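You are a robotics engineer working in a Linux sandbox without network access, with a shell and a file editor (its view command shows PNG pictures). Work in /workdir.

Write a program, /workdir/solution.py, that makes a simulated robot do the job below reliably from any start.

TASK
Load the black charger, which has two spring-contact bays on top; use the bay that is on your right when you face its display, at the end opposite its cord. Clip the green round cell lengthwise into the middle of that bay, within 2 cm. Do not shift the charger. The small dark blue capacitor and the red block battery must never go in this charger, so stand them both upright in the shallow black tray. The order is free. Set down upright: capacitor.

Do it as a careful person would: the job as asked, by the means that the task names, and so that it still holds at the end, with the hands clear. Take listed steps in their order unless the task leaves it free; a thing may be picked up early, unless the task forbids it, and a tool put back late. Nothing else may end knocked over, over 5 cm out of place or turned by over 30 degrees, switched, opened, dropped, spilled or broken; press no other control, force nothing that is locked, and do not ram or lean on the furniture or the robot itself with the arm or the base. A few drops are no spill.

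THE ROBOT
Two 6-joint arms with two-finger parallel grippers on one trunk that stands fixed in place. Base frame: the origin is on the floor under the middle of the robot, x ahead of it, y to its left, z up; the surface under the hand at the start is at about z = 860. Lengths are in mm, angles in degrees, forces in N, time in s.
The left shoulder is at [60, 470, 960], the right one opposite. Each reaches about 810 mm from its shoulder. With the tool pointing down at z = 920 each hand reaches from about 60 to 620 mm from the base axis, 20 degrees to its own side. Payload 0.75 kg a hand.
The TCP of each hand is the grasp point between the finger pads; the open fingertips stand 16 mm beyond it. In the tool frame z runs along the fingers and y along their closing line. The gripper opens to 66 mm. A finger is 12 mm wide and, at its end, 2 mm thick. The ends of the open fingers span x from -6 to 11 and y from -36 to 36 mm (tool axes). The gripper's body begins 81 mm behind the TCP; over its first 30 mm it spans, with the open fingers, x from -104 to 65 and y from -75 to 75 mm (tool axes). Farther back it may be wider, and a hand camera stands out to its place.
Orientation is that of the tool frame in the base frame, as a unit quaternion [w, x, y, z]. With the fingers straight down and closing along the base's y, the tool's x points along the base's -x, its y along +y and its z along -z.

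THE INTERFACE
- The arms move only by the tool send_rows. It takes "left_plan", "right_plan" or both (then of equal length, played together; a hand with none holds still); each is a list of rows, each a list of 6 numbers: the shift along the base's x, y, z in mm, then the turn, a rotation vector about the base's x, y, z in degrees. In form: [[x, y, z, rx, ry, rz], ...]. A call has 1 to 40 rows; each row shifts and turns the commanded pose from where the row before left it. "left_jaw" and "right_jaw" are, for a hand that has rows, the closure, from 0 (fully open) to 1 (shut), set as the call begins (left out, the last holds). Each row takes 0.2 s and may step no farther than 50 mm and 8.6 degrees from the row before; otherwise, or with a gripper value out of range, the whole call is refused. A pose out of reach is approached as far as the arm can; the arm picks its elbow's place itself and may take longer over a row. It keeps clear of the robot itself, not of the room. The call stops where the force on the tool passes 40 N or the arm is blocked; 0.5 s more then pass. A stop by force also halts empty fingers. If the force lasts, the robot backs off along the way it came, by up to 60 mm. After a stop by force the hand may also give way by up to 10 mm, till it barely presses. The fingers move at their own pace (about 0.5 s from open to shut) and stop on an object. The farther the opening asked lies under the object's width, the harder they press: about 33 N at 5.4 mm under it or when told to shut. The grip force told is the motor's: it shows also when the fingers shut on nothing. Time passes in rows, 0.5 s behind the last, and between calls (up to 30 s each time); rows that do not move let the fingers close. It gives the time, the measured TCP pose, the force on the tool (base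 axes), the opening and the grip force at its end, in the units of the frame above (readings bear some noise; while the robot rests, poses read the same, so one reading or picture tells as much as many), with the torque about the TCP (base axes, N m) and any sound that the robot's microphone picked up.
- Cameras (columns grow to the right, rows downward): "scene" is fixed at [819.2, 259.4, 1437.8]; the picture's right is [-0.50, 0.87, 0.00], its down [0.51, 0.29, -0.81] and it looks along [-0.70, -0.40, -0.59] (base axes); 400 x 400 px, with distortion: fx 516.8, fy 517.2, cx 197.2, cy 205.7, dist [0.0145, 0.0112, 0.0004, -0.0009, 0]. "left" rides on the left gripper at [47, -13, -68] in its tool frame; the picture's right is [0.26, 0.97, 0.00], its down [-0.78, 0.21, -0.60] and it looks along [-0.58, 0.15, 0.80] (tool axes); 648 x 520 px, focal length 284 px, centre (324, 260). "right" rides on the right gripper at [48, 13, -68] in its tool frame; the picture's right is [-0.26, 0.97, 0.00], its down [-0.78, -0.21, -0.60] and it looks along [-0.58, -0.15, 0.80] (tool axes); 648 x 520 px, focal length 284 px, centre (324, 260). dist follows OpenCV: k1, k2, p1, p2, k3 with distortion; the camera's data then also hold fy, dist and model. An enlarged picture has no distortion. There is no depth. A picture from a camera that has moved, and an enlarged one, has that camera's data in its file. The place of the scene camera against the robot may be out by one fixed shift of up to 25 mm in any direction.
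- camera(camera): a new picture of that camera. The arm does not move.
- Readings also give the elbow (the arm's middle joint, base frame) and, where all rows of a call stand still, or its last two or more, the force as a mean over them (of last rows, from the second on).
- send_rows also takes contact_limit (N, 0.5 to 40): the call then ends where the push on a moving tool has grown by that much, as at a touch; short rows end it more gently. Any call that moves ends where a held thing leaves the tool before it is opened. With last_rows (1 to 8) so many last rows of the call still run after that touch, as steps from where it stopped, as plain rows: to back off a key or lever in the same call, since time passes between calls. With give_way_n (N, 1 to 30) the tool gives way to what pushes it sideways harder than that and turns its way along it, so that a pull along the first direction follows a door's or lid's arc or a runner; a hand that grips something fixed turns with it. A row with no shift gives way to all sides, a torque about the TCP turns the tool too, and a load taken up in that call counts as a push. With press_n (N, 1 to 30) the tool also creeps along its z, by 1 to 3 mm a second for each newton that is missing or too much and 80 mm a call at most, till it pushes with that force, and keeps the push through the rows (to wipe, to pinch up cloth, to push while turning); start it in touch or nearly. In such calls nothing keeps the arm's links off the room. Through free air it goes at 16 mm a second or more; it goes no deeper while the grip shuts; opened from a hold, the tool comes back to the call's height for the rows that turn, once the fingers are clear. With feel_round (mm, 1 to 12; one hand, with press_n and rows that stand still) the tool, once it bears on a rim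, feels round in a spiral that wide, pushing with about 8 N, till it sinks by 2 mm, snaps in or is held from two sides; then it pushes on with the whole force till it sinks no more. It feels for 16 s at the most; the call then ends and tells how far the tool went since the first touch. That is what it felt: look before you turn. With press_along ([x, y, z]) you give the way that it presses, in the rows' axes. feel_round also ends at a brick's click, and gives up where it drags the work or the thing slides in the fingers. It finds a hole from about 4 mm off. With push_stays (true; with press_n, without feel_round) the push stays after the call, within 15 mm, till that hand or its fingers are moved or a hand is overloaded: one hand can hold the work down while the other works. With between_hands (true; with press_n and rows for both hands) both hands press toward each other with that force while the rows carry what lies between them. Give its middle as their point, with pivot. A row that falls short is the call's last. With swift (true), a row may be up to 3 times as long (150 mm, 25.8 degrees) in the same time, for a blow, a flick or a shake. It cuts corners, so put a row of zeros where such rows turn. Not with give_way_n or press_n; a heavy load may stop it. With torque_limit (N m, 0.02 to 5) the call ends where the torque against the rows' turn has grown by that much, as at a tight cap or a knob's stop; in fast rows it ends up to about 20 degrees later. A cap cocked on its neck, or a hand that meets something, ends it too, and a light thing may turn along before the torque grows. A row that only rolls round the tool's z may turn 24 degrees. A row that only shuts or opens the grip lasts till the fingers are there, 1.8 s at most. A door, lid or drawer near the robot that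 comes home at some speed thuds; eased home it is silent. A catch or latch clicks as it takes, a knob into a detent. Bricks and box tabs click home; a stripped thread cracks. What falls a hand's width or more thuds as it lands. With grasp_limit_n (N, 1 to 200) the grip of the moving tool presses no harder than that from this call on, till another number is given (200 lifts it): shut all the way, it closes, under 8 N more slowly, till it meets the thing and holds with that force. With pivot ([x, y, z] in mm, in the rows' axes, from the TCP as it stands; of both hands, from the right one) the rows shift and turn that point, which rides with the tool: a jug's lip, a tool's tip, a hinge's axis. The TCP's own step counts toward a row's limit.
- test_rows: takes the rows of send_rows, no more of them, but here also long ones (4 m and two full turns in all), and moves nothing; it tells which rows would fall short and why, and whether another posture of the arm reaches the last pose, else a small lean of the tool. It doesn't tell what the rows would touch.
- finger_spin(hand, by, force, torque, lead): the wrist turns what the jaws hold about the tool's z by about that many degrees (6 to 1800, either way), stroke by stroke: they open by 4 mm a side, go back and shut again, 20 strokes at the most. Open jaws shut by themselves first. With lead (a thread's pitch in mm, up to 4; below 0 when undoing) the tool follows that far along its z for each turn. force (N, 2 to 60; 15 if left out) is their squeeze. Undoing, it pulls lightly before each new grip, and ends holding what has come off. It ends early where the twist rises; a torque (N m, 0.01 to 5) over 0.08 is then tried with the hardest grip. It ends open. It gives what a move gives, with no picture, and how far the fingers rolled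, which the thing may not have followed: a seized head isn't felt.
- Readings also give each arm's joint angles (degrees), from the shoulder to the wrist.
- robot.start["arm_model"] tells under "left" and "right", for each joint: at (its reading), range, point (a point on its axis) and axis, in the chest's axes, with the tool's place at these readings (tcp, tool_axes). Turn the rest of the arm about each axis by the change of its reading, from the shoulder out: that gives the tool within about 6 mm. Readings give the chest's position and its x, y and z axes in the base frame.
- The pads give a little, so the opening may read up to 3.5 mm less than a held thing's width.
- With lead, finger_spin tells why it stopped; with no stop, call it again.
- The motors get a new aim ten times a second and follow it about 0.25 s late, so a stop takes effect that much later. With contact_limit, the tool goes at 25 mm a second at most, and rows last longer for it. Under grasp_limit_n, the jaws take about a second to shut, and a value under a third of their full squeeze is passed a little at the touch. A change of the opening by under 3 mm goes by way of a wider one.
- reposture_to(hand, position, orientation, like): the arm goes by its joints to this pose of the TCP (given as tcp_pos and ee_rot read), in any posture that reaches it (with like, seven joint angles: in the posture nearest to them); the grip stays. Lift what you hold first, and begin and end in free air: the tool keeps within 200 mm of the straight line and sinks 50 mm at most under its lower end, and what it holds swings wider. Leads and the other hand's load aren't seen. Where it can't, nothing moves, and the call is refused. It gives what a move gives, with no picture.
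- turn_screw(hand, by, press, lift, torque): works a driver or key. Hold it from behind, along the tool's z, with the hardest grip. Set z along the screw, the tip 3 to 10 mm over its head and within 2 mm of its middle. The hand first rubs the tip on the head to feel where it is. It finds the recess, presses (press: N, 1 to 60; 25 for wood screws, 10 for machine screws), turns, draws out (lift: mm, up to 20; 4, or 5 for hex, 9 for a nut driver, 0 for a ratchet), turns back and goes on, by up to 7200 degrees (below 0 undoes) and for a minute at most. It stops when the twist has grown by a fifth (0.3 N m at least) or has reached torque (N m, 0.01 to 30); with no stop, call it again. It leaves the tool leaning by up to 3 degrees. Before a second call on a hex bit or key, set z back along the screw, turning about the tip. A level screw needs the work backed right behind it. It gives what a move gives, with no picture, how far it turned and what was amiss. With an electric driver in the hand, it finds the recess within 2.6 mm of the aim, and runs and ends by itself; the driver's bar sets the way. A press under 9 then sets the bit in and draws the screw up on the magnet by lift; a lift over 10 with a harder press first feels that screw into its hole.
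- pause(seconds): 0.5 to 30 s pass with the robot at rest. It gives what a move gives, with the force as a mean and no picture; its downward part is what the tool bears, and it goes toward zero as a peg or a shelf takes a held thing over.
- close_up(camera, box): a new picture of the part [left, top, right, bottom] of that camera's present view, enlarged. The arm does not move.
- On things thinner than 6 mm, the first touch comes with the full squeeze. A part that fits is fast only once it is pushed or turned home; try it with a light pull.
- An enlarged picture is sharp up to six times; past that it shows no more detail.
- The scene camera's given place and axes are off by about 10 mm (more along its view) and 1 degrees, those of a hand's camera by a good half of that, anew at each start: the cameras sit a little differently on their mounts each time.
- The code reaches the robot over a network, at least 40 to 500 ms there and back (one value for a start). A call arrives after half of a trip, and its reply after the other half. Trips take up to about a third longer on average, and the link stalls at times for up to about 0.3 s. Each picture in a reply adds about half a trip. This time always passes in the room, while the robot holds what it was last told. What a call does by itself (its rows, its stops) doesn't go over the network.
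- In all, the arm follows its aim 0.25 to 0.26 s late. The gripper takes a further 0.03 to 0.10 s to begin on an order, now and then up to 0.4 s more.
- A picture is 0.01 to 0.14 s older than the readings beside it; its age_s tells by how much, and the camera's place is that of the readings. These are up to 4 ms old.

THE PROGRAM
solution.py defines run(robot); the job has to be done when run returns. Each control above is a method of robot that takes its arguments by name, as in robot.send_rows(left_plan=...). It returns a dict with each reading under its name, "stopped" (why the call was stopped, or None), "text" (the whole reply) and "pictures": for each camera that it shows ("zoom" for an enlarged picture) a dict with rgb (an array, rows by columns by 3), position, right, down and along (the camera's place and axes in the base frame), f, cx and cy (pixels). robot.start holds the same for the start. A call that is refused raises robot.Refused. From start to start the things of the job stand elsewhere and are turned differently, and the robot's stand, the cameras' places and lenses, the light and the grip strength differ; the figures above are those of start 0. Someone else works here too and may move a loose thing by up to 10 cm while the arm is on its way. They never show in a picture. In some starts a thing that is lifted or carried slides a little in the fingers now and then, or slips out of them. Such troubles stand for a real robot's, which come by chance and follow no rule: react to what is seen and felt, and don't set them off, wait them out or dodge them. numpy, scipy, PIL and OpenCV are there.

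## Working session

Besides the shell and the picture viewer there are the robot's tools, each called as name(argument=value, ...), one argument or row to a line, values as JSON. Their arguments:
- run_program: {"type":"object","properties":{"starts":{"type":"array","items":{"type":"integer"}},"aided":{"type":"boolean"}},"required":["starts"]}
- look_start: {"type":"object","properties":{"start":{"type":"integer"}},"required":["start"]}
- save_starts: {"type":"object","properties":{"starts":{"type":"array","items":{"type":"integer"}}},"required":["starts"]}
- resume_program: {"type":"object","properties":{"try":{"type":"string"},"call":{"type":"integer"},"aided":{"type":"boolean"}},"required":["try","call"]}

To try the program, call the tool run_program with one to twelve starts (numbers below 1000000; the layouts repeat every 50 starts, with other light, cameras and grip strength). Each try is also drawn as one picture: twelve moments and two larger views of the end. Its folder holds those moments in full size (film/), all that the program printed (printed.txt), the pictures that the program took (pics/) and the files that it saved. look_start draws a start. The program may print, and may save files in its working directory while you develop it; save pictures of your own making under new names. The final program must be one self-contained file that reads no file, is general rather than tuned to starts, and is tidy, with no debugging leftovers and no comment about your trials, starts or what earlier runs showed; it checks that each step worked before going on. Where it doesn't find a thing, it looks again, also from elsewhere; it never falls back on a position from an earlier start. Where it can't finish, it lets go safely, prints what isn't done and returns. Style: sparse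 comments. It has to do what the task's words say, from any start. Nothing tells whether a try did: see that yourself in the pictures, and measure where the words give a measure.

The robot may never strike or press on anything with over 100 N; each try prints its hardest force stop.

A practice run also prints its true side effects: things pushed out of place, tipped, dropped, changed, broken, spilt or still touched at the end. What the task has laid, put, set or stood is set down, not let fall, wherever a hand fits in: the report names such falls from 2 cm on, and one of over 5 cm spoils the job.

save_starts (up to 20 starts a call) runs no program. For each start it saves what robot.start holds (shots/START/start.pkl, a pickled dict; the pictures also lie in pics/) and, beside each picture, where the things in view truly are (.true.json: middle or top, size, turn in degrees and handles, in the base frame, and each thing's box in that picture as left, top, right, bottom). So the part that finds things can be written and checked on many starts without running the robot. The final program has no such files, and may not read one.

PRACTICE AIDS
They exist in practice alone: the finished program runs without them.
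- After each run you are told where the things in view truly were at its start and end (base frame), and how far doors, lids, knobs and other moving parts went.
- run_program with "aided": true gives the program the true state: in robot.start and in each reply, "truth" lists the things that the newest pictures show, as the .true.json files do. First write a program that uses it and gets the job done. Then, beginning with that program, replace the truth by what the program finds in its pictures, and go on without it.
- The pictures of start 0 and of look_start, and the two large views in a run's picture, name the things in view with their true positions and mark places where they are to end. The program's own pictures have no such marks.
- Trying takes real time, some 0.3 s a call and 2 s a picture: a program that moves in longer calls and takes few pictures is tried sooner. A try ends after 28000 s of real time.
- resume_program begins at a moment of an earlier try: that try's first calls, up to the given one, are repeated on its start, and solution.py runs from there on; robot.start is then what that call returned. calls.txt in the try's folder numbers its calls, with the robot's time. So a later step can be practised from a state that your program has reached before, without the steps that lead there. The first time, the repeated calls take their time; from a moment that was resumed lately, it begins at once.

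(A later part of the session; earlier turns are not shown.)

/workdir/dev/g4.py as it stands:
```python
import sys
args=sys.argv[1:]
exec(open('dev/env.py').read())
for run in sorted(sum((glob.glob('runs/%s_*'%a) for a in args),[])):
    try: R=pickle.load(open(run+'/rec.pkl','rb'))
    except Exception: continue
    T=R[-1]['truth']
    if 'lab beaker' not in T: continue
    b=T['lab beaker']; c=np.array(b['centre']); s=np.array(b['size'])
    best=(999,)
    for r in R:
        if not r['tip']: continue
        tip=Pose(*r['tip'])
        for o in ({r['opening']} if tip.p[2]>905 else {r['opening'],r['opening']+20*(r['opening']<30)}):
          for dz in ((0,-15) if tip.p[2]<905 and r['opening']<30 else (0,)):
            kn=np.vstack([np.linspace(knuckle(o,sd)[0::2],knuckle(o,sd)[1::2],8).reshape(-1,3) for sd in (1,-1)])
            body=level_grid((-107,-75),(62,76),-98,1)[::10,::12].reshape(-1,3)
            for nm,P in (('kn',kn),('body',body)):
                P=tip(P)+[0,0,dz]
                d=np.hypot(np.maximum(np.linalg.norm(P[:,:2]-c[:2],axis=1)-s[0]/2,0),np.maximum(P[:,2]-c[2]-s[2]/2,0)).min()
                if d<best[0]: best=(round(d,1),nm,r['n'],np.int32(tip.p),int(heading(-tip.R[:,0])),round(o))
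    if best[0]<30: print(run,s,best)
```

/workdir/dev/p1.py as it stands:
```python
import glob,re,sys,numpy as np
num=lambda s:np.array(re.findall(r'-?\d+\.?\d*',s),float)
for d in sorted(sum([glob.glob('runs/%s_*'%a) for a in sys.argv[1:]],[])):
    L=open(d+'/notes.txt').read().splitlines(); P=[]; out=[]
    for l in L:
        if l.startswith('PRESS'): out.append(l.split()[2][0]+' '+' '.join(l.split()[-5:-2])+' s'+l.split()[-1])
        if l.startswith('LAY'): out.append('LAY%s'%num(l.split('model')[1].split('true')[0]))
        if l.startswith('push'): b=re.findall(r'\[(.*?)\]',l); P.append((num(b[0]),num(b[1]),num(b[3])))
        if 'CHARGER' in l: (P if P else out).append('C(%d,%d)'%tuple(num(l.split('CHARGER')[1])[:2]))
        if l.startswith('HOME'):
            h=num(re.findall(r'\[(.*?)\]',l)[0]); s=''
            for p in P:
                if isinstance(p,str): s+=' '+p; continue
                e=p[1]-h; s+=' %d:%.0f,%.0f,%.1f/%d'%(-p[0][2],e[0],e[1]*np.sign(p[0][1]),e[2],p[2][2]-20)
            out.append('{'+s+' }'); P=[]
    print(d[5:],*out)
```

run_program(
  starts=[92210,92312],
  aided=true,
)

```text
start 92210: the program ran to its end; ended at 362 s after 295 calls; force stops 0; side effects: none; picture: runs/057_start92210/film.png
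truly, at the start (base frame, mm): rechargeable cell middle [419.0, -15.0, 867.0], turned 0.0 degrees; right charger bay top [448.0, 100.0, 896.0], turned 0.0 degrees; capacitor middle [405.0, 191.0, 875.0], turned 61.0 degrees; antistatic tray top [380.0, -150.0, 863.0], turned 0.0 degrees; block battery middle [420.0, 431.0, 884.0], turned -23.0 degrees; antistatic tray middle [380.0, -150.0, 871.0], turned 0.0 degrees; cell charger middle [430.0, 100.0, 883.0], turned 0.0 degrees; cell charger cord middle [451.0, 252.0, 878.0]; cell charger plug middle [440.0, 350.0, 881.0], turned 0.0 degrees; antistatic brush middle [490.0, 270.0, 868.0], turned 0.0 degrees; cleaning cloth middle [318.0, 418.0, 861.0]; supply lead plug middle [538.0, 50.0, 863.0], turned -90.0 degrees; blue audio board middle [535.0, 332.0, 865.0], turned -98.0 degrees; four-port controller board middle [576.0, -274.0, 882.0], turned -90.0 degrees; supply lead middle [616.0, 149.0, 863.0]; fan push switch middle [630.0, -241.0, 903.0], slid to -0.0 (shut 0.0, open 3.0)
truly, at the end (base frame, mm): rechargeable cell middle [449.0, 101.0, 903.0], turned 0.0 degrees; right charger bay top [448.0, 100.0, 896.0], turned 0.0 degrees; capacitor middle [348.0, -151.0, 879.0], turned 57.0 degrees; antistatic tray top [380.0, -150.0, 863.0], turned 0.0 degrees; block battery middle [413.0, -149.0, 888.0], turned 75.0 degrees; cleaning cloth middle [318.0, 418.0, 861.0]; cell charger plug middle [440.0, 350.0, 881.0], turned 0.0 degrees; cell charger cord middle [451.0, 252.0, 878.0]; antistatic brush middle [490.0, 270.0, 868.0], turned 0.0 degrees; antistatic tray middle [380.0, -150.0, 871.0], turned 0.0 degrees; lab beaker middle [525.0, 490.0, 907.0], turned -90.0 degrees; blue audio board middle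 [535.0, 332.0, 865.0], turned -98.0 degrees; jug of flux cleaner middle [505.0, 600.0, 923.0], turned 0.0 degrees; four-port controller board middle [576.0, -274.0, 882.0], turned -90.0 degrees; cell charger middle [430.0, 100.0, 883.0], turned 0.0 degrees; left contact spring middle [413.0, 75.0, 903.0], slid to -0.0 (shut 0.0, open 3.0)
truly, parts that move: fan push switch slides from 0 (shut) to 3 (open) mm: -0 at the start, -0 to -0 on the way, -0 at the end; left contact spring slides from 0 (shut) to 3 (open) mm: -0 at the start, -0 to -0 on the way, -0 at the end; right contact spring slides from 0 (shut) to 3 (open) mm: -0 at the start, -0 to 1.3 on the way, 1.1 at the end; disc hub turns from 0 (shut) to 360 (open) degrees: -0 at the start, -0 to -0 on the way, -0 at the end; reset lever turns from 0 (shut) to 22 (open) degrees: -0 at the start, -0 to -0 on the way, -0 at the end; ultrasonic bath power switch turns from -12 (shut) to 12 (open) degrees: -12 at the start, -12 to -12 on the way, -12 at the end; bath start button slides from 0 (shut) to 2 (open) mm: -0 at the start, -0 to -0 on the way, -0 at the end; bath lid turns from 0 (shut) to 105 (open) degrees: -0 at the start, -0 to -0 on the way, -0 at the end
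TROUBLE 80 the battery slipped out of the fingers
TROUBLE 102 the battery slipped out of the fingers
Done: the battery in the tray
Done: the capacitor in the tray
Done: the cell in the charger

start 92312: the program ran to its end; ended at 316 s after 268 calls; force stops 0; side effects: none; picture: runs/057_start92312/film.png
truly, at the start (base frame, mm): rechargeable cell middle [262.0, -145.0, 867.0], turned 0.0 degrees; right charger bay top [448.0, 0.0, 896.0], turned 0.0 degrees; capacitor middle [436.0, 112.0, 875.0], turned 14.0 degrees; antistatic tray top [380.0, -250.0, 863.0], turned 0.0 degrees; block battery middle [443.0, 302.0, 884.0], turned -24.0 degrees; antistatic tray middle [380.0, -250.0, 871.0], turned 0.0 degrees; left contact spring middle [413.0, -25.0, 903.0], slid to -0.0 (shut 0.0, open 3.0); cell charger middle [430.0, 0.0, 883.0], turned 0.0 degrees; cell charger cord middle [459.0, 154.0, 876.0]; cell charger plug middle [440.0, 250.0, 881.0], turned 0.0 degrees; supply lead plug middle [538.0, -50.0, 863.0], turned -90.0 degrees; antistatic brush middle [490.0, 170.0, 868.0], turned 0.0 degrees; cleaning cloth middle [318.0, 318.0, 861.0]; four-port controller board middle [576.0, -374.0, 882.0], turned -90.0 degrees; blue audio board middle [535.0, 232.0, 865.0], turned -98.0 degrees; fan push switch middle [630.0, -341.0, 903.0], slid to -0.0 (shut 0.0, open 3.0)
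truly, at the end (base frame, mm): rechargeable cell middle [448.0, 1.0, 903.0], turned 0.0 degrees; right charger bay top [447.0, 0.0, 896.0], turned 0.0 degrees; capacitor middle [413.0, -248.0, 879.0], turned 14.0 degrees; antistatic tray top [381.0, -250.0, 863.0], turned 0.0 degrees; block battery middle [351.0, -250.0, 888.0], turned -91.0 degrees; cleaning cloth middle [318.0, 318.0, 861.0]; antistatic tray middle [381.0, -250.0, 871.0], turned 0.0 degrees; cell charger plug middle [440.0, 250.0, 881.0], turned 0.0 degrees; cell charger cord middle [459.0, 154.0, 876.0]; four-port controller board middle [576.0, -374.0, 882.0], turned -90.0 degrees; antistatic brush middle [490.0, 170.0, 868.0], turned 0.0 degrees; blue audio board middle [535.0, 232.0, 865.0], turned -98.0 degrees; card loader board middle [590.0, -513.0, 882.0], turned -88.0 degrees; fan push switch middle [630.0, -341.0, 903.0], slid to -0.0 (shut 0.0, open 3.0); disc hub middle [620.0, -503.0, 919.0], turned to -0.0 degrees (shut 0.0, open 360.0); left contact spring middle [412.0, -25.0, 903.0], slid to -0.0 (shut 0.0, open 3.0)
truly, parts that move: left contact spring slides from 0 (shut) to 3 (open) mm: -0 at the start, -0 to -0 on the way, -0 at the end; fan push switch slides from 0 (shut) to 3 (open) mm: -0 at the start, -0 to -0 on the way, -0 at the end; ultrasonic bath power switch turns from -12 (shut) to 12 (open) degrees: -12 at the start, -12 to -12 on the way, -12 at the end; right contact spring slides from 0 (shut) to 3 (open) mm: -0 at the start, -0 to 1.1 on the way, 1.1 at the end; disc hub turns from 0 (shut) to 360 (open) degrees: -0 at the start, -0 to -0 on the way, -0 at the end; output button slides from 0 (shut) to 2 (open) mm: -0 at the start, -0 to -0 on the way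, -0 at the end; bath lid turns from 0 (shut) to 105 (open) degrees: -0 at the start, -0 to -0 on the way, -0 at the end; reset lever turns from 0 (shut) to 22 (open) degrees: -0 at the start, -0 to -0 on the way, -0 at the end
Done: the battery in the tray
Done: the capacitor in the tray
Done: the cell in the charger
```

```bash
cd /workdir; cat dev/sl.sh; bash dev/sl.sh 057_start92210 55 130 190; grep -h "relax\|^PRESS\|HOME\|CHARGER" runs/057_*/notes.txt | cut -c1-150; python3 dev/g4.py 057
```

```text
#!/bin/bash
awk -v A=$2 -v B=$3 '/^HOME/{if(p)print;next} {p=($2>=A && $2<=B)} p' runs/$1/notes.txt | grep -v "False$" | cut -c1-${4:-170}
spot 57 scene battery True [402.3 418.1 885.5] z [-0.  0.  1.] err [-17.7 -12.9   1.5]
spot 60 left battery True [421.1 429.5 883.2] z [-0. -0.  1.] err [ 1.1 -1.5 -0.8]
spot 62 left battery True [421.2 429.4 883.2] z [-0. -0.  1.] err [ 1.2 -1.6 -0.8]
PLAN 62 battery left open 46 [421.2 429.4 883.2] y66 p0 r0 bench cost 5.0
spot 65 left battery True [419.3 430.1 884.3] z [-0. -0.  1.] err [-0.7 -0.9  0.3]
spot 68 left battery True [418.6 430.4 884.1] z [-0. -0.  1.] err [-1.4 -0.6  0.1]
settle 68 [-0.3  1.3 -0.6  0.5  0.3  0.3] F [2.1 0.3 5.8]
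settle 69 [-0.1  0.4  0.1  0.   0.1  0.2] F [ 2.2 -1.3  5.9]
grip 70 25.5 29.8 [418.9 431.  883.7] y67 p-1 r0
hold 73 share 1.00 [ 0.  -0.4  0.8] z [  0.9   0.3 -57.3] err [-1.9 -0.5 -1.3] w 25.5
route 73 [418.8 430.6 911.4] y67 p-1 r0 > [299.6   0.  910.8] y89 p0 r0 [-38.6  10.7   0. ]
hold 78 share 0.51 0.60 0.91 [ 0.6 -0.9 21.9] z [  0.    1.6 -57.3] err [ 0.6 -2.1 -2.4] w 17.9
spot 79 left cell True [419.  -25.9 864.5] z [ 0. -1. -0.] err [  0.  -10.9  -2.5]
route 79 [299.8  -1.2 922.3] y90 p0 r0 > [299.7   0.6 921.9] y89 p0 r1 [ 0.  0. -0.]
    ~ 80 block battery 334 1 877 yaw 1.0 tilt 81
  STOP 81 stopped in row 2 (left hand): the held thing left the tool; the commanded pose is now the measured one
grip 82 8.2 0.1 [299.2   0.2 923.1] y89 p0 r1
spot 87 left battery True [324.1  -1.7 870. ] z [ 1.  0. -0.] err [-2.9 -2.7 -3. ]
PLAN 87 battery left open 37.5 [324.   -1.8 864. ] y0 p0 r0 bench cost 13.1
spot 90 left battery True [324.9  -1.  873.1] z [ 1.  0. -0.] err [-2.1 -2.   0.1]
spot 91 left cell True [420.1 -16.8 865.5] z [-0.  1. -0.] err [ 1.1 -1.8 -1.5]
spot 94 left battery True [325.7   0.2 870.9] z [ 1.  0. -0.] err [-1.3 -0.8 -2.1]
settle 94 [-0.5  0.2 -2.2  0.6 -0.1 -0.1] F [ 2.3 -3.4  6.4]
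settle 97 [ 0.3  0.7 -0.9 -0.2  0.8  0.1] F [ 4.4 -7.5 -4.1]
grip 98 16.5 30.1 [325.6  -0.9 867.8] y0 p0 r0
hold 101 share 0.98 [-0.3 -0.1 -3.4] z [-57.3  -0.3   2.1] err [-1.  -0.7 -3.7] w 16.5
route 101 [325.7  -1.5 888.3] y0 p0 r0 > [272.   36.2 887.7] y-58 p-2 r0 [ 0.  0. -0.]
  STOP 103 stopped in row 1 (left hand): the held thing left the tool; the commanded pose is now the measured one
grip 104 8.0 0.1 [272.9  36.2 888.7] y-58 p-2 r0
spot 109 left battery True [271.6  32.  871. ] z [ 0.6 -0.8  0. ] err [-1.4 -0.  -2. ]
PLAN 109 battery right open 37.5 [272.7  30.4 868.9] y123 p-44 r0 tray cost 7.5
spot 113 right battery True [273.3  35.1 874.5] z [ 0.5 -0.8 -0. ] err [0.3 3.1 1.5]
spot 117 right battery True [273.6  33.4 873.4] z [ 0.5 -0.8 -0. ] err [0.6 1.4 0.4]
settle 120 [ 1.2  0.6  1.6  1.3 -0.  -0.7] F [-11.5 -12.3  -1.5]
settle 123 [ 0.9  0.1 -0.2  0.2 -0.2 -0.6] F [-2.2 -2.9  3.4]
grip 124 16.2 30.0 [273.2  31.9 871.4] y123 p-45 r0
hold 127 share 1.00 [-3.  -0.1  0.8] z [ 41.3   0.9 -39.7] err [ 0.3  1.7 -0.5] w 16.2
route 127 [271.7  30.4 920.1] y123 p-45 r0 > [ 412.  -152.   932.7] y135 p46 r0 [-0. -0.  0.]
learn 130 right tray share 0.98 51 miss [-0.4 -0.5 -0.6  0.   0.5 -0.2] surprise 0.2 True [ 378.7 -151.5    0.1]
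PRESS 249 left [445.   93.3 909.6] y90 p9 r0 stretch 538
relax 262 off aim [-0.1  1.7 -6.9] F [-6.8  5.9 -2.5]
HOME True [444.   79.9 909.6] rise 8.5
relax 268 off aim [ 0.3 -2.6 -0.4] F [ 8.1 -6.3  3.3]
HOME True [443.7 107.9 909.6] rise 0.0
PRESS 224 left [450.5  -8.1 911.2] y-89 p-30 r0 stretch 554
relax 236 off aim [ 0.1  5.5 -7.6] F [  9.4 -10.4   2.5]
HOME True [449.1 -20.1 911.2] rise 8.3
relax 242 off aim [ 0.7 -0.7 -1.7] F [ 11.6 -11.5   1.6]
HOME True [448.6   7.9 911.2] rise 0.0
runs/057_start92210 [75. 71. 95.] (np.float64(19.7), 'kn', 73, array([418, 430, 900], dtype=int32), 67, 46)
```

run_program(
  starts=[92106,92520,100025,100039,100044,100040,100041,100043],
  aided=true,
)

```text
start 92106: the program ran to its end; ended at 326 s after 278 calls; force stops 0; side effects: none; picture: runs/058_start92106/film.png
truly, at the start (base frame, mm): rechargeable cell middle [295.0, -157.0, 867.0], turned 0.0 degrees; right charger bay top [448.0, 0.0, 896.0], turned 0.0 degrees; capacitor middle [411.0, 113.0, 875.0], turned 53.0 degrees; antistatic tray top [380.0, -250.0, 863.0], turned 0.0 degrees; block battery middle [259.0, 218.0, 884.0], turned 20.0 degrees; cell charger middle [430.0, 0.0, 883.0], turned 0.0 degrees; antistatic tray middle [380.0, -250.0, 871.0], turned 0.0 degrees; cell charger cord middle [451.0, 152.0, 878.0]; cell charger plug middle [440.0, 250.0, 881.0], turned 0.0 degrees; antistatic brush middle [490.0, 170.0, 868.0], turned 0.0 degrees; cleaning cloth middle [318.0, 318.0, 861.0]; supply lead plug middle [538.0, -50.0, 863.0], turned -90.0 degrees; blue audio board middle [535.0, 232.0, 865.0], turned -98.0 degrees; supply lead middle [616.0, 49.0, 863.0]; four-port controller board middle [576.0, -374.0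, 882.0], turned -90.0 degrees; fan push switch middle [630.0, -341.0, 903.0], slid to -0.0 (shut 0.0, open 3.0)
truly, at the end (base frame, mm): rechargeable cell middle [447.0, 1.0, 903.0], turned 0.0 degrees; right charger bay top [448.0, 0.0, 896.0], turned 0.0 degrees; capacitor middle [412.0, -251.0, 879.0], turned 41.0 degrees; antistatic tray top [380.0, -250.0, 863.0], turned 0.0 degrees; block battery middle [348.0, -248.0, 888.0], turned 1.0 degrees; cleaning cloth middle [318.0, 318.0, 861.0]; antistatic tray middle [380.0, -250.0, 871.0], turned 0.0 degrees; cell charger plug middle [440.0, 250.0, 881.0], turned 0.0 degrees; cell charger cord middle [451.0, 152.0, 878.0]; four-port controller board middle [576.0, -374.0, 882.0], turned -90.0 degrees; antistatic brush middle [490.0, 170.0, 868.0], turned 0.0 degrees; card loader board middle [590.0, -513.0, 882.0], turned -88.0 degrees; fan push switch middle [630.0, -341.0, 903.0], slid to -0.0 (shut 0.0, open 3.0); disc hub middle [620.0, -503.0, 919.0], turned to -0.0 degrees (shut 0.0, open 360.0); left contact spring middle [413.0, -25.0, 903.0], slid to -0.0 (shut 0.0, open 3.0); silicone soldering mat middle [614.0, -447.0, 864.0], turned -89.0 degrees
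truly, parts that move: fan push switch slides from 0 (shut) to 3 (open) mm: -0 at the start, -0 to -0 on the way, -0 at the end; ultrasonic bath power switch turns from -12 (shut) to 12 (open) degrees: -12 at the start, -12 to -12 on the way, -12 at the end; left contact spring slides from 0 (shut) to 3 (open) mm: -0 at the start, -0 to -0 on the way, -0 at the end; right contact spring slides from 0 (shut) to 3 (open) mm: -0 at the start, -0 to 1.2 on the way, 1.2 at the end; disc hub turns from 0 (shut) to 360 (open) degrees: -0 at the start, -0 to -0 on the way, -0 at the end; fan rotor turns from 0 (shut) to 360 (open) degrees: 0 at the start, 0 to 0 on the way, 0 at the end; reset lever turns from 0 (shut) to 22 (open) degrees: -0 at the start, -0 to -0 on the way, -0 at the end; voltage dial turns from 0 (shut) to 240 (open) degrees: 0 at the start, 0 to 0 on the way, 0 at the end
Done: the battery in the tray
Done: the capacitor in the tray
Done: the cell in the charger

start 92520: the program ran to its end; ended at 230 s after 245 calls; force stops 0; side effects: none; picture: runs/058_start92520/film.png
truly, at the start (base frame, mm): rechargeable cell middle [307.0, -48.0, 867.0], turned 0.0 degrees; right charger bay top [448.0, 100.0, 896.0], turned 0.0 degrees; capacitor middle [330.0, 227.0, 875.0], turned -174.0 degrees; antistatic tray top [380.0, -150.0, 863.0], turned 0.0 degrees; block battery middle [398.0, 267.0, 884.0], turned 114.0 degrees; antistatic tray middle [380.0, -150.0, 871.0], turned 0.0 degrees; cell charger middle [430.0, 100.0, 883.0], turned 0.0 degrees; cell charger cord middle [451.0, 252.0, 878.0]; cell charger plug middle [440.0, 350.0, 881.0], turned 0.0 degrees; antistatic brush middle [490.0, 270.0, 868.0], turned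 0.0 degrees; supply lead plug middle [538.0, 50.0, 863.0], turned -90.0 degrees; cleaning cloth middle [318.0, 418.0, 861.0]; blue audio board middle [535.0, 332.0, 865.0], turned -98.0 degrees; supply lead middle [616.0, 149.0, 863.0]; four-port controller board middle [576.0, -274.0, 882.0], turned -90.0 degrees; fan push switch middle [630.0, -241.0, 903.0], slid to -0.0 (shut 0.0, open 3.0)
truly, at the end (base frame, mm): rechargeable cell middle [447.0, 102.0, 903.0], turned 1.0 degrees; right charger bay top [446.0, 102.0, 896.0], turned 1.0 degrees; capacitor middle [428.0, -151.0, 879.0], turned -178.0 degrees; antistatic tray top [380.0, -150.0, 863.0], turned 0.0 degrees; block battery middle [348.0, -153.0, 888.0], turned 2.0 degrees; cleaning cloth middle [318.0, 418.0, 861.0]; cell charger plug middle [440.0, 350.0, 881.0], turned 0.0 degrees; cell charger cord middle [450.0, 253.0, 878.0]; antistatic brush middle [490.0, 271.0, 868.0], turned -1.0 degrees; antistatic tray middle [380.0, -150.0, 871.0], turned 0.0 degrees; lab beaker middle [525.0, 490.0, 907.0], turned -90.0 degrees; blue audio board middle [535.0, 332.0, 865.0], turned -98.0 degrees; cell charger middle [429.0, 102.0, 883.0], turned 1.0 degrees; four-port controller board middle [576.0, -274.0, 882.0], turned -90.0 degrees; left contact spring middle [412.0, 76.0, 903.0], slid to -0.0 (shut 0.0, open 3.0); card loader board middle [590.0, -413.0, 882.0], turned -88.0 degrees
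truly, parts that move: fan push switch slides from 0 (shut) to 3 (open) mm: -0 at the start, -0 to -0 on the way, -0 at the end; ultrasonic bath power switch turns from -12 (shut) to 12 (open) degrees: -12 at the start, -12 to -12 on the way, -12 at the end; left contact spring slides from 0 (shut) to 3 (open) mm: -0 at the start, -0 to -0 on the way, -0 at the end; right contact spring slides from 0 (shut) to 3 (open) mm: -0 at the start, -0 to 1.1 on the way, 1.1 at the end; reset lever turns from 0 (shut) to 22 (open) degrees: -0 at the start, -0 to -0 on the way, -0 at the end; disc hub turns from 0 (shut) to 360 (open) degrees: -0 at the start, -0 to -0 on the way, -0 at the end; bath start button slides from 0 (shut) to 2 (open) mm: -0 at the start, -0 to -0 on the way, -0 at the end; fan rotor turns from 0 (shut) to 360 (open) degrees: 0 at the start, 0 to 0 on the way, 0 at the end
Done: the battery in the tray
Done: the capacitor in the tray
Done: the cell in the charger

start 100025: the program ran to its end; ended at 306 s after 271 calls; force stops 0; side effects: none; picture: runs/058_start100025/film.png
truly, at the start (base frame, mm): rechargeable cell middle [323.0, -46.0, 867.0], turned 0.0 degrees; right charger bay top [448.0, 50.0, 896.0], turned 0.0 degrees; capacitor middle [211.0, 162.0, 875.0], turned 72.0 degrees; antistatic tray top [380.0, -200.0, 863.0], turned 0.0 degrees; block battery middle [427.0, 353.0, 884.0], turned -2.0 degrees; cell charger middle [430.0, 50.0, 883.0], turned 0.0 degrees; cell charger cord middle [451.0, 202.0, 878.0]; antistatic tray middle [380.0, -200.0, 871.0], turned 0.0 degrees; cell charger plug middle [440.0, 300.0, 881.0], turned 0.0 degrees; antistatic brush middle [490.0, 220.0, 868.0], turned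 0.0 degrees; cleaning cloth middle [318.0, 368.0, 861.0]; blue audio board middle [535.0, 282.0, 865.0], turned -98.0 degrees; supply lead plug middle [538.0, 0.0, 863.0], turned -90.0 degrees; supply lead middle [616.0, 99.0, 863.0]; lab beaker middle [525.0, 440.0, 907.0], turned -90.0 degrees; four-port controller board middle [576.0, -324.0, 882.0], turned -90.0 degrees
truly, at the end (base frame, mm): rechargeable cell middle [449.0, 51.0, 903.0], turned 0.0 degrees; right charger bay top [448.0, 50.0, 896.0], turned 0.0 degrees; capacitor middle [426.0, -199.0, 879.0], turned 67.0 degrees; antistatic tray top [380.0, -200.0, 863.0], turned 0.0 degrees; block battery middle [350.0, -199.0, 888.0], turned -1.0 degrees; cleaning cloth middle [318.0, 368.0, 861.0]; cell charger plug middle [440.0, 300.0, 881.0], turned 0.0 degrees; antistatic tray middle [380.0, -200.0, 871.0], turned 0.0 degrees; cell charger cord middle [451.0, 202.0, 878.0]; lab beaker middle [525.0, 440.0, 907.0], turned -90.0 degrees; antistatic brush middle [490.0, 220.0, 868.0], turned 0.0 degrees; blue audio board middle [535.0, 282.0, 865.0], turned -98.0 degrees; four-port controller board middle [576.0, -324.0, 882.0], turned -90.0 degrees; card loader board middle [590.0, -463.0, 882.0], turned -88.0 degrees; disc hub middle [620.0, -453.0, 919.0], turned to -0.0 degrees (shut 0.0, open 360.0); cell charger middle [430.0, 50.0, 883.0], turned 0.0 degrees
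truly, parts that move: ultrasonic bath power switch turns from -12 (shut) to 12 (open) degrees: -12 at the start, -12 to -12 on the way, -12 at the end; left contact spring slides from 0 (shut) to 3 (open) mm: -0 at the start, -0 to -0 on the way, -0 at the end; right contact spring slides from 0 (shut) to 3 (open) mm: -0 at the start, -0 to 1.1 on the way, 1.1 at the end; disc hub turns from 0 (shut) to 360 (open) degrees: -0 at the start, -0 to -0 on the way, -0 at the end; fan push switch slides from 0 (shut) to 3 (open) mm: -0 at the start, -0 to -0 on the way, -0 at the end; bath start button slides from 0 (shut) to 2 (open) mm: -0 at the start, -0 to -0 on the way, -0 at the end; bath lid turns from 0 (shut) to 105 (open) degrees: -0 at the start, -0 to -0 on the way, -0 at the end; reset lever turns from 0 (shut) to 22 (open) degrees: -0 at the start, -0 to -0 on the way, -0 at the end
Done: the battery in the tray
Done: the capacitor in the tray
Done: the cell in the charger

start 100039: the program ran to its end; ended at 237 s after 227 calls; force stops 0; side effects: none; picture: runs/058_start100039/film.png
truly, at the start (base frame, mm): rechargeable cell middle [249.0, -20.0, 867.0], turned 0.0 degrees; right charger bay top [448.0, 100.0, 896.0], turned 0.0 degrees; capacitor middle [351.0, 119.0, 875.0], turned 80.0 degrees; antistatic tray top [380.0, -150.0, 863.0], turned 0.0 degrees; block battery middle [427.0, 417.0, 884.0], turned -118.0 degrees; cell charger middle [430.0, 100.0, 883.0], turned 0.0 degrees; antistatic tray middle [380.0, -150.0, 871.0], turned 0.0 degrees; cell charger cord middle [451.0, 252.0, 878.0]; antistatic brush middle [490.0, 270.0, 868.0], turned 0.0 degrees; cell charger plug middle [440.0, 350.0, 881.0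], turned 0.0 degrees; supply lead plug middle [538.0, 50.0, 863.0], turned -90.0 degrees; cleaning cloth middle [318.0, 418.0, 861.0]; blue audio board middle [535.0, 332.0, 865.0], turned -98.0 degrees; supply lead middle [616.0, 149.0, 863.0]; four-port controller board middle [576.0, -274.0, 882.0], turned -90.0 degrees; fan push switch middle [630.0, -241.0, 903.0], slid to -0.0 (shut 0.0, open 3.0)
truly, at the end (base frame, mm): rechargeable cell middle [447.0, 101.0, 903.0], turned 0.0 degrees; right charger bay top [448.0, 100.0, 896.0], turned 0.0 degrees; capacitor middle [411.0, -150.0, 879.0], turned 129.0 degrees; antistatic tray top [380.0, -150.0, 863.0], turned 0.0 degrees; block battery middle [348.0, -151.0, 888.0], turned -90.0 degrees; cleaning cloth middle [318.0, 418.0, 861.0]; cell charger plug middle [440.0, 350.0, 881.0], turned 0.0 degrees; cell charger cord middle [451.0, 252.0, 878.0]; antistatic tray middle [380.0, -150.0, 871.0], turned 0.0 degrees; antistatic brush middle [490.0, 270.0, 868.0], turned 0.0 degrees; lab beaker middle [525.0, 490.0, 907.0], turned -90.0 degrees; blue audio board middle [535.0, 332.0, 865.0], turned -98.0 degrees; four-port controller board middle [576.0, -274.0, 882.0], turned -90.0 degrees; cell charger middle [430.0, 100.0, 883.0], turned 0.0 degrees; left contact spring middle [413.0, 75.0, 903.0], slid to -0.0 (shut 0.0, open 3.0); card loader board middle [590.0, -413.0, 882.0], turned -88.0 degrees
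truly, parts that move: fan push switch slides from 0 (shut) to 3 (open) mm: -0 at the start, -0 to -0 on the way, -0 at the end; left contact spring slides from 0 (shut) to 3 (open) mm: -0 at the start, -0 to -0 on the way, -0 at the end; right contact spring slides from 0 (shut) to 3 (open) mm: -0 at the start, -0 to 1.1 on the way, 1.1 at the end; disc hub turns from 0 (shut) to 360 (open) degrees: -0 at the start, -0 to -0 on the way, -0 at the end; reset lever turns from 0 (shut) to 22 (open) degrees: -0 at the start, -0 to -0 on the way, -0 at the end; bath start button slides from 0 (shut) to 2 (open) mm: -0 at the start, -0 to -0 on the way, -0 at the end; bath lid turns from 0 (shut) to 105 (open) degrees: -0 at the start, -0 to -0 on the way, -0 at the end; ultrasonic bath power switch turns from -12 (shut) to 12 (open) degrees: -12 at the start, -12 to -12 on the way, -12 at the end
Done: the battery in the tray
Done: the capacitor in the tray
Done: the cell in the charger

start 100044: the program ran to its end; ended at 341 s after 236 calls; force stops 0; side effects: none; picture: runs/058_start100044/film.png
truly, at the start (base frame, mm): rechargeable cell middle [356.0, 25.0, 867.0], turned 0.0 degrees; right charger bay top [448.0, 50.0, 896.0], turned 0.0 degrees; capacitor middle [252.0, 89.0, 875.0], turned 172.0 degrees; antistatic tray top [380.0, -200.0, 863.0], turned 0.0 degrees; block battery middle [435.0, 353.0, 884.0], turned 146.0 degrees; cell charger cord middle [451.0, 202.0, 878.0]; cell charger middle [430.0, 50.0, 883.0], turned 0.0 degrees; antistatic tray middle [380.0, -200.0, 871.0], turned 0.0 degrees; cell charger plug middle [440.0, 300.0, 881.0], turned 0.0 degrees; antistatic brush middle [490.0, 220.0, 868.0], turned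 0.0 degrees; cleaning cloth middle [318.0, 368.0, 861.0]; blue audio board middle [535.0, 282.0, 865.0], turned -98.0 degrees; supply lead plug middle [538.0, 0.0, 863.0], turned -90.0 degrees; supply lead middle [616.0, 99.0, 863.0]; lab beaker middle [525.0, 440.0, 907.0], turned -90.0 degrees; ultrasonic bath power switch middle [617.0, 374.0, 891.0], turned to -12.0 degrees (shut -12.0, open 12.0)
truly, at the end (base frame, mm): rechargeable cell middle [448.0, 52.0, 903.0], turned 1.0 degrees; right charger bay top [448.0, 51.0, 896.0], turned 1.0 degrees; capacitor middle [426.0, -199.0, 879.0], turned 130.0 degrees; antistatic tray top [380.0, -200.0, 863.0], turned 0.0 degrees; block battery middle [349.0, -200.0, 888.0], turned 179.0 degrees; cleaning cloth middle [318.0, 368.0, 861.0]; cell charger plug middle [440.0, 300.0, 881.0], turned 0.0 degrees; antistatic tray middle [380.0, -200.0, 871.0], turned 0.0 degrees; cell charger cord middle [451.0, 203.0, 878.0]; antistatic brush middle [490.0, 221.0, 868.0], turned 0.0 degrees; blue audio board middle [535.0, 282.0, 865.0], turned -98.0 degrees; four-port controller board middle [576.0, -324.0, 882.0], turned -90.0 degrees; card loader board middle [590.0, -463.0, 882.0], turned -88.0 degrees; ultrasonic bath power switch middle [617.0, 374.0, 891.0], turned to -12.0 degrees (shut -12.0, open 12.0); bath start button middle [620.0, 422.0, 892.0], slid to -0.0 (shut 0.0, open 2.0); disc hub middle [620.0, -453.0, 919.0], turned to -0.0 degrees (shut 0.0, open 360.0)
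truly, parts that move: ultrasonic bath power switch turns from -12 (shut) to 12 (open) degrees: -12 at the start, -12 to -12 on the way, -12 at the end; left contact spring slides from 0 (shut) to 3 (open) mm: -0 at the start, -0 to -0 on the way, -0 at the end; right contact spring slides from 0 (shut) to 3 (open) mm: -0 at the start, -0 to 1.2 on the way, 1.2 at the end; disc hub turns from 0 (shut) to 360 (open) degrees: -0 at the start, -0 to -0 on the way, -0 at the end; fan push switch slides from 0 (shut) to 3 (open) mm: -0 at the start, -0 to -0 on the way, -0 at the end; bath start button slides from 0 (shut) to 2 (open) mm: -0 at the start, -0 to -0 on the way, -0 at the end; bath lid turns from 0 (shut) to 105 (open) degrees: -0 at the start, -0 to -0 on the way, -0 at the end; reset lever turns from 0 (shut) to 22 (open) degrees: -0 at the start, -0 to -0 on the way, -0 at the end
Done: the battery in the tray
Done: the capacitor in the tray
Done: the cell in the charger

start 100040: the program ran to its end; ended at 364 s after 240 calls; force stops 0; side effects: none; picture: runs/058_start100040/film.png
truly, at the start (base frame, mm): rechargeable cell middle [332.0, 96.0, 867.0], turned 0.0 degrees; right charger bay top [448.0, 100.0, 896.0], turned 0.0 degrees; capacitor middle [324.0, 149.0, 875.0], turned 126.0 degrees; antistatic tray top [380.0, -150.0, 863.0], turned 0.0 degrees; block battery middle [361.0, 282.0, 884.0], turned 69.0 degrees; cell charger cord middle [451.0, 252.0, 878.0]; cell charger plug middle [440.0, 350.0, 881.0], turned 0.0 degrees; antistatic brush middle [490.0, 270.0, 868.0], turned 0.0 degrees; antistatic tray middle [380.0, -150.0, 871.0], turned 0.0 degrees; cell charger middle [430.0, 100.0, 883.0],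 turned 0.0 degrees; left contact spring middle [413.0, 75.0, 903.0], slid to -0.0 (shut 0.0, open 3.0); right contact spring middle [448.0, 75.0, 903.0], slid to -0.0 (shut 0.0, open 3.0); blue audio board middle [535.0, 332.0, 865.0], turned -98.0 degrees; cleaning cloth middle [318.0, 418.0, 861.0]; lab beaker middle [525.0, 490.0, 907.0], turned -90.0 degrees; supply lead middle [616.0, 149.0, 863.0]
truly, at the end (base frame, mm): rechargeable cell middle [447.0, 100.0, 903.0], turned 0.0 degrees; right charger bay top [448.0, 100.0, 896.0], turned 0.0 degrees; capacitor middle [412.0, -146.0, 879.0], turned 128.0 degrees; antistatic tray top [380.0, -150.0, 863.0], turned 0.0 degrees; block battery middle [345.0, -152.0, 888.0], turned -62.0 degrees; cleaning cloth middle [318.0, 418.0, 861.0]; cell charger plug middle [440.0, 350.0, 881.0], turned 0.0 degrees; cell charger cord middle [451.0, 252.0, 878.0]; antistatic tray middle [380.0, -150.0, 871.0], turned 0.0 degrees; antistatic brush middle [490.0, 270.0, 868.0], turned 0.0 degrees; lab beaker middle [525.0, 490.0, 907.0], turned -90.0 degrees; blue audio board middle [535.0, 332.0, 865.0], turned -98.0 degrees; four-port controller board middle [576.0, -274.0, 882.0], turned -90.0 degrees; card loader board middle [590.0, -413.0, 882.0], turned -88.0 degrees; cell charger middle [430.0, 100.0, 883.0], turned 0.0 degrees; left contact spring middle [413.0, 75.0, 903.0], slid to -0.0 (shut 0.0, open 3.0)
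truly, parts that move: left contact spring slides from 0 (shut) to 3 (open) mm: -0 at the start, -0 to -0 on the way, -0 at the end; right contact spring slides from 0 (shut) to 3 (open) mm: -0 at the start, -0 to 1.2 on the way, 1.1 at the end; ultrasonic bath power switch turns from -12 (shut) to 12 (open) degrees: -12 at the start, -12 to -12 on the way, -12 at the end; voltage dial turns from 0 (shut) to 240 (open) degrees: 0 at the start, 0 to 0 on the way, 0 at the end; disc hub turns from 0 (shut) to 360 (open) degrees: -0 at the start, -0 to -0 on the way, -0 at the end; fan push switch slides from 0 (shut) to 3 (open) mm: -0 at the start, -0 to -0 on the way, -0 at the end; reset lever turns from 0 (shut) to 22 (open) degrees: -0 at the start, -0 to -0 on the way, -0 at the end; fan rotor turns from 0 (shut) to 360 (open) degrees: 0 at the start, 0 to 0 on the way, 0 at the end
Done: the battery in the tray
Done: the capacitor in the tray
Done: the cell in the charger

start 100041: the program ran to its end; ended at 229 s after 228 calls; force stops 0; side effects: none; picture: runs/058_start100041/film.png
truly, at the start (base frame, mm): rechargeable cell middle [312.0, -33.0, 867.0], turned 0.0 degrees; right charger bay top [448.0, 0.0, 896.0], turned 0.0 degrees; capacitor middle [259.0, 82.0, 875.0], turned -143.0 degrees; antistatic tray top [380.0, -250.0, 863.0], turned 0.0 degrees; block battery middle [371.0, 213.0, 884.0], turned -88.0 degrees; antistatic tray middle [380.0, -250.0, 871.0], turned 0.0 degrees; left contact spring middle [413.0, -25.0, 903.0], slid to -0.0 (shut 0.0, open 3.0); cell charger middle [430.0, 0.0, 883.0], turned 0.0 degrees; cell charger cord middle [451.0, 152.0, 878.0]; cell charger plug middle [440.0, 250.0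, 881.0], turned 0.0 degrees; antistatic brush middle [490.0, 170.0, 868.0], turned 0.0 degrees; cleaning cloth middle [318.0, 318.0, 861.0]; supply lead plug middle [538.0, -50.0, 863.0], turned -90.0 degrees; blue audio board middle [535.0, 232.0, 865.0], turned -98.0 degrees; four-port controller board middle [576.0, -374.0, 882.0], turned -90.0 degrees; fan push switch middle [630.0, -341.0, 903.0], slid to -0.0 (shut 0.0, open 3.0)
truly, at the end (base frame, mm): rechargeable cell middle [448.0, 2.0, 903.0], turned 1.0 degrees; right charger bay top [447.0, 1.0, 896.0], turned 1.0 degrees; capacitor middle [412.0, -250.0, 879.0], turned -131.0 degrees; antistatic tray top [380.0, -250.0, 863.0], turned 0.0 degrees; block battery middle [348.0, -251.0, 888.0], turned -91.0 degrees; cleaning cloth middle [318.0, 318.0, 861.0]; antistatic tray middle [380.0, -250.0, 871.0], turned 0.0 degrees; cell charger plug middle [440.0, 250.0, 881.0], turned 0.0 degrees; cell charger cord middle [451.0, 153.0, 878.0]; four-port controller board middle [576.0, -374.0, 882.0], turned -90.0 degrees; antistatic brush middle [490.0, 170.0, 868.0], turned 0.0 degrees; blue audio board middle [535.0, 232.0, 865.0], turned -98.0 degrees; card loader board middle [590.0, -513.0, 882.0], turned -88.0 degrees; fan push switch middle [630.0, -341.0, 903.0], slid to -0.0 (shut 0.0, open 3.0); disc hub middle [620.0, -503.0, 919.0], turned to -0.0 degrees (shut 0.0, open 360.0); left contact spring middle [413.0, -25.0, 903.0], slid to -0.0 (shut 0.0, open 3.0)
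truly, parts that move: left contact spring slides from 0 (shut) to 3 (open) mm: -0 at the start, -0 to -0 on the way, -0 at the end; fan push switch slides from 0 (shut) to 3 (open) mm: -0 at the start, -0 to -0 on the way, -0 at the end; ultrasonic bath power switch turns from -12 (shut) to 12 (open) degrees: -12 at the start, -12 to -12 on the way, -12 at the end; right contact spring slides from 0 (shut) to 3 (open) mm: -0 at the start, -0 to 1.2 on the way, 1.2 at the end; disc hub turns from 0 (shut) to 360 (open) degrees: -0 at the start, -0 to -0 on the way, -0 at the end; reset lever turns from 0 (shut) to 22 (open) degrees: -0 at the start, -0 to -0 on the way, -0 at the end; voltage dial turns from 0 (shut) to 240 (open) degrees: 0 at the start, 0 to 0 on the way, 0 at the end; output button slides from 0 (shut) to 2 (open) mm: -0 at the start, -0 to -0 on the way, -0 at the end
Done: the battery in the tray
Done: the capacitor in the tray
Done: the cell in the charger

start 100043: the program ran to its end; ended at 335 s after 264 calls; force stops 0; side effects: none; picture: runs/058_start100043/film.png
truly, at the start (base frame, mm): rechargeable cell middle [424.0, -56.0, 867.0], turned 0.0 degrees; right charger bay top [448.0, 50.0, 896.0], turned 0.0 degrees; capacitor middle [328.0, 166.0, 875.0], turned 84.0 degrees; antistatic tray top [380.0, -200.0, 863.0], turned 0.0 degrees; block battery middle [347.0, 246.0, 884.0], turned -41.0 degrees; left contact spring middle [413.0, 25.0, 903.0], slid to -0.0 (shut 0.0, open 3.0); cell charger middle [430.0, 50.0, 883.0], turned 0.0 degrees; antistatic tray middle [380.0, -200.0, 871.0], turned 0.0 degrees; cell charger cord middle [451.0, 202.0, 878.0]; cell charger plug middle [440.0, 300.0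, 881.0], turned 0.0 degrees; antistatic brush middle [490.0, 220.0, 868.0], turned 0.0 degrees; supply lead plug middle [538.0, 0.0, 863.0], turned -90.0 degrees; cleaning cloth middle [318.0, 368.0, 861.0]; blue audio board middle [535.0, 282.0, 865.0], turned -98.0 degrees; supply lead middle [616.0, 99.0, 863.0]; four-port controller board middle [576.0, -324.0, 882.0], turned -90.0 degrees
truly, at the end (base frame, mm): rechargeable cell middle [448.0, 51.0, 903.0], turned 0.0 degrees; right charger bay top [448.0, 50.0, 896.0], turned 0.0 degrees; capacitor middle [412.0, -200.0, 879.0], turned 90.0 degrees; antistatic tray top [380.0, -200.0, 863.0], turned 0.0 degrees; block battery middle [348.0, -200.0, 888.0], turned -90.0 degrees; cleaning cloth middle [318.0, 368.0, 861.0]; cell charger plug middle [440.0, 300.0, 881.0], turned 0.0 degrees; antistatic tray middle [380.0, -200.0, 871.0], turned 0.0 degrees; cell charger cord middle [451.0, 202.0, 878.0]; antistatic brush middle [490.0, 220.0, 868.0], turned 0.0 degrees; four-port controller board middle [576.0, -324.0, 882.0], turned -90.0 degrees; card loader board middle [590.0, -463.0, 882.0], turned -88.0 degrees; ultrasonic bath power switch middle [617.0, 374.0, 891.0], turned to -12.0 degrees (shut -12.0, open 12.0); bath start button middle [620.0, 422.0, 892.0], slid to -0.0 (shut 0.0, open 2.0); disc hub middle [620.0, -453.0, 919.0], turned to -0.0 degrees (shut 0.0, open 360.0); cell charger middle [430.0, 50.0, 883.0], turned 0.0 degrees
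truly, parts that move: left contact spring slides from 0 (shut) to 3 (open) mm: -0 at the start, -0 to -0 on the way, -0 at the end; ultrasonic bath power switch turns from -12 (shut) to 12 (open) degrees: -12 at the start, -12 to -12 on the way, -12 at the end; bath start button slides from 0 (shut) to 2 (open) mm: -0 at the start, -0 to -0 on the way, -0 at the end; voltage dial turns from 0 (shut) to 240 (open) degrees: 0 at the start, 0 to 0 on the way, 0 at the end; right contact spring slides from 0 (shut) to 3 (open) mm: -0 at the start, -0 to 1.2 on the way, 1.1 at the end; fan push switch slides from 0 (shut) to 3 (open) mm: -0 at the start, -0 to -0 on the way, -0 at the end; reset lever turns from 0 (shut) to 22 (open) degrees: -0 at the start, -0 to -0 on the way, -0 at the end; disc hub turns from 0 (shut) to 360 (open) degrees: -0 at the start, -0 to -0 on the way, -0 at the end
Done: the battery in the tray
Done: the capacitor in the tray
Done: the cell in the charger
```

```bash
cd /workdir; cp -r src dev/src_v13; for d in runs/058_*; do echo $d; grep -h "relax\|^PRESS\|CHARGER\|^LAY\|^push" $d/notes.txt | sed 's/  */ /g' | awk '/^push/{printf "p%s ",$2; next} {print}' | cut -c1-110; done | head -90; python3 dev/g4.py 058; python3 dev/p5.py 057 058 | grep -v "^("
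```

```text
runs/058_start100025
LAY 216 model [18.8 1.3 9.9] true [19. 1. 30.] [900.0, 926.0]
PRESS 223 left [450.2 50.3 910.5] y-89 p-20 r0 stretch 542
p234 p235 p236 p237 p238 relax 239 off aim [ 5.9 15.1 -5.3] F [-10.4 10. -5.8]
p243 relax 244 off aim [ 1.7 -0.8 -1.3] F [-4.3 4. -1.9]
runs/058_start100039
LAY 175 model [17.2 1.5 8.8] true [17. 1. 29.] [899.0, 925.0]
PRESS 182 left [456.5 92.1 909.6] y-90 p-10 r0 stretch 547
p191 p192 p193 p194 relax 195 off aim [ 1.2 12.4 -4.3] F [ 12.6 -10.9 1.4]
p199 relax 200 off aim [ 0.5 -0.4 -2.1] F [ 4.5 -4.6 2.4]
runs/058_start100040
LAY 189 model [16.4 1.3 8.9] true [16. 1. 30.] [900.0, 926.0]
PRESS 196 left [453.7 93.1 909.6] y89 p9 r0 stretch 544
p207 relax 208 off aim [-1.6 -2.6 -2.6] F [10.4 -8.7 5.8]
p212 relax 213 off aim [-0.8 -2. -1.5] F [ 15.2 -10.3 5.1]
runs/058_start100041
 ~ 179 CHARGER 430 1 883 yaw 1.0 tilt 0
LAY 179 model [17. 2.1 6.5] true [17. 1. 27.] [897.0, 923.0]
PRESS 186 left [448.6 -5.2 911.2] y91 p29 r0 stretch 550
p196 relax 197 off aim [-2.6 0.6 -4.3] F [ 13.3 -13.6 1.8]
p201 relax 202 off aim [ 0.9 1.4 -0.7] F [-1.6 0.9 -2.7]
runs/058_start100043
LAY 214 model [18.7 1.8 9.5] true [18. 2. 31.] [899.0, 928.0]
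PRESS 221 left [454.9 48. 910.5] y90 p19 r0 stretch 547
p230 p231 relax 232 off aim [-1.7 4.2 -6.1] F [ 0.7 -0.6 -1.2]
p236 relax 237 off aim [ 0.6 -0.9 -2.1] F [ 4.6 -3.6 1.8]
runs/058_start100044
 ~ 181 CHARGER 430 51 883 yaw 1.0 tilt 0
LAY 181 model [16.5 2.1 7.9] true [17. 1. 28.] [896.0, 926.0]
PRESS 188 left [451.4 50.1 910.5] y-89 p-20 r0 stretch 543
p198 p199 p200 p201 relax 202 off aim [ 2.1 13.7 -2.6] F [ 2.8 -2.6 -2.5]
p208 relax 209 off aim [-0.6 -0.5 -0.9] F [1.2 0.1 0.8]
runs/058_start92106
LAY 231 model [17.3 2.3 7.2] true [17. 1. 28.] [898.0, 924.0]
PRESS 238 right [458.8 5. 911.2] y92 p-29 r-4 stretch 547
p246 relax 247 off aim [-4.2 -0.5 -8.3] F [-9.2 -7.4 -3.5]
p252 
runs/058_start92520
LAY 194 model [15.8 1.6 6.4] true [16. 1. 26.] [896.0, 922.0]
 ~ 196 CHARGER 430 101 883 yaw 1.0 tilt 0
PRESS 201 left [448.1 93.7 909.6] y-89 p-10 r0 stretch 539
p210  ~ 211 CHARGER 429 101 883 yaw 1.0 tilt 0
p211 relax 212 off aim [-2.7 2.9 -6. ] F [ 15.6 -14.6 7.2]
p217 relax 218 off aim [-0.1 1.1 -0.8] F [ 0.2 0.6 -1.4]
 ~ 219 CHARGER 429 102 883 yaw 1.0 tilt 0
runs/058_start100025 [75. 71. 95.] (np.float64(19.8), 'kn', 73, array([425, 356, 896], dtype=int32), -1, 36)
runs/058_start100039 [75. 71. 95.] (np.float64(25.5), 'body', 70, array([439, 415, 896], dtype=int32), 61, 36)
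runs/058_start100044 [75. 71. 95.] (np.float64(26.7), 'body', 63, array([438, 353, 896], dtype=int32), 55, 26)
left 9
   ('left', -10, 0, 539, -89, array([-1.,  1.,  0.]), np.float64(-7.0), '058_start92520')
   ('left', 9, 0, 538, 90, array([0., 0., 0.]), np.float64(-4.0), '057_start92210')
   ('left', -30, 0, 554, -89, array([0., 0., 0.]), np.float64(-7.0), '057_start92312')
   ('left', -20, 0, 542, -89, array([0., 0., 0.]), np.float64(-16.0), '058_start100025')
   ('left', -10, 0, 547, -90, array([0., 0., 0.]), np.float64(-13.0), '058_start100039')
   ('left', 9, 0, 544, 89, array([0., 0., 0.]), np.float64(-4.0), '058_start100040')
   ('left', 29, 0, 550, 91, array([0., 0., 0.]), np.float64(-4.0), '058_start100041')
   ('left', 19, 0, 547, 90, array([0., 0., 0.]), np.float64(-7.0), '058_start100043')
   ('left', -20, 0, 543, -89, array([0., 0., 0.]), np.float64(-13.0), '058_start100044')
right 1
   ('right', -29, -4, 547, 92, array([0., 0., 0.]), np.float64(-4.0), '058_start92106')
```

```bash
cd /workdir; python3 dev/p1.py 057 058 | cut -c1-260
```

```text
057_start92210 LAY[18.7  2.2  8.6] l y90 p9 r0 s538 { 4:-0,2,-0.6/0 } { 4:0,2,-0.9/0 }
057_start92312 LAY[18.6  2.   7.3] l y-89 p-30 r0 s554 { 4:1,4,5.7/5 7:0,6,-2.0/0 } { 4:1,0,-2.2/0 }
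058_start100025 LAY[18.8  1.3  9.9] l y-89 p-20 r0 s542 { 4:3,4,11.6/5 7:4,7,9.3/5 10:4,10,8.6/5 13:4,14,6.0/5 16:4,14,-1.2/0 } { 4:2,1,-1.7/0 }
058_start100039 LAY[17.2  1.5  8.8] l y-90 p-10 r0 s547 { 4:-0,4,7.9/5 7:-0,6,6.2/5 10:0,8,5.5/4 13:1,12,1.2/1 } { 4:0,0,-2.3/0 }
058_start100040 LAY[16.4  1.3  8.9] l y89 p9 r0 s544 { 4:-2,-3,-2.6/0 } { 4:-1,2,-1.6/0 }
058_start100041 C(430,1) LAY[17.   2.1  6.5] l y91 p29 r0 s550 { 4:-2,1,0.4/0 } { 4:1,-1,-0.9/0 }
058_start100043 LAY[18.7  1.8  9.5] l y90 p19 r0 s547 { 4:-3,3,5.5/4 7:-1,4,-1.0/0 } { 4:0,1,-2.1/0 }
058_start100044 C(430,51) LAY[16.5  2.1  7.9] l y-89 p-20 r0 s543 { 4:1,4,7.0/5 7:2,7,6.0/5 10:1,12,1.8/0 13:2,13,-1.3/0 } { 4:-0,1,-1.3/0 }
058_start92106 LAY[17.3  2.3  7.2] r y92 p-29 r-4 s547 { 4:-3,-1,0.3/0 } { 4:-1,1,-2.9/0 }
058_start92520 LAY[15.8  1.6  6.4] C(430,101) l y-89 p-10 r0 s539 { 4:-2,1,6.2/4 C(429,101) 7:-3,3,0.2/0 } { 4:0,-1,-0.8/0 C(429,102) }
```

```bash
cd /workdir; cat src/*.py > solution.py; cp solution.py dev/final_v5.py; md5sum solution.py; awk 'length>120' solution.py | wc -l; python3 -m pyflakes solution.py 2>&1 | head; diff dev/final_v4.py solution.py
```

```text
b7f9db59a5448b296119a1fb36ec8505  solution.py
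0
python3.13: No module named pyflakes
252,253c252,255
<         reach = max(reach * view.scale(pose.p), 2.0)
<         points, normals, found, visible = find_edges(view, pose, model(pose.inverse()(view.pose.p)), reach, least)
---
>         reach, samples = max(reach * view.scale(pose.p), 2.0), model(pose.inverse()(view.pose.p))
>         if not samples:
>             return Fit(start)
>         points, normals, found, visible = find_edges(view, pose, samples, reach, least)
436a439,444
>     def relax(self, aimed):
>         """Ends a push and leaves the hand where it has got to, so that it drags nothing back with it."""
>         self.halted = self.aim(aimed, self.play_side, self.push)
>         self.play_side, self.push = np.zeros(6), np.zeros(3)
>         self.play([self.q] * 2)
> 
979c987
<         Only a full view may give the fixture a new place."""
---
>         Only a full view may give the fixture a place, and only a clear one may change it."""
986c994,995
<         for moved in [False] * fixture.known + [True] * (fit.count > fixture.least_count):
---
>         convincing = fit.count > fixture.least_count and fit.share > fixture.least_share + 0.12 * fixture.known
>         for moved in [False] * fixture.known + [True] * bool(convincing):
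1173a1183,1185
>             # Glassware doesn't show in the clutter map, so the hand's bulk keeps to the robot's side of a far thing.
>             beyond = np.linalg.norm(rest[..., :2], axis=-1) - max(np.linalg.norm(self.thing.pose.p[:2]), 500) - 40
>             cost += (np.maximum(beyond * (rest[..., 2] < TABLE + 105), 0).max(axis=1) / 20) ** 2
1390a1403,1404
>                 # Should this grasp fail, another is preferred next time.
>                 thing.approaches += [tip.R] * 3
1525c1539
<             arm.play(path[-1:] * 2, aimed=path[-1])
---
>             arm.relax(path[-1])
```

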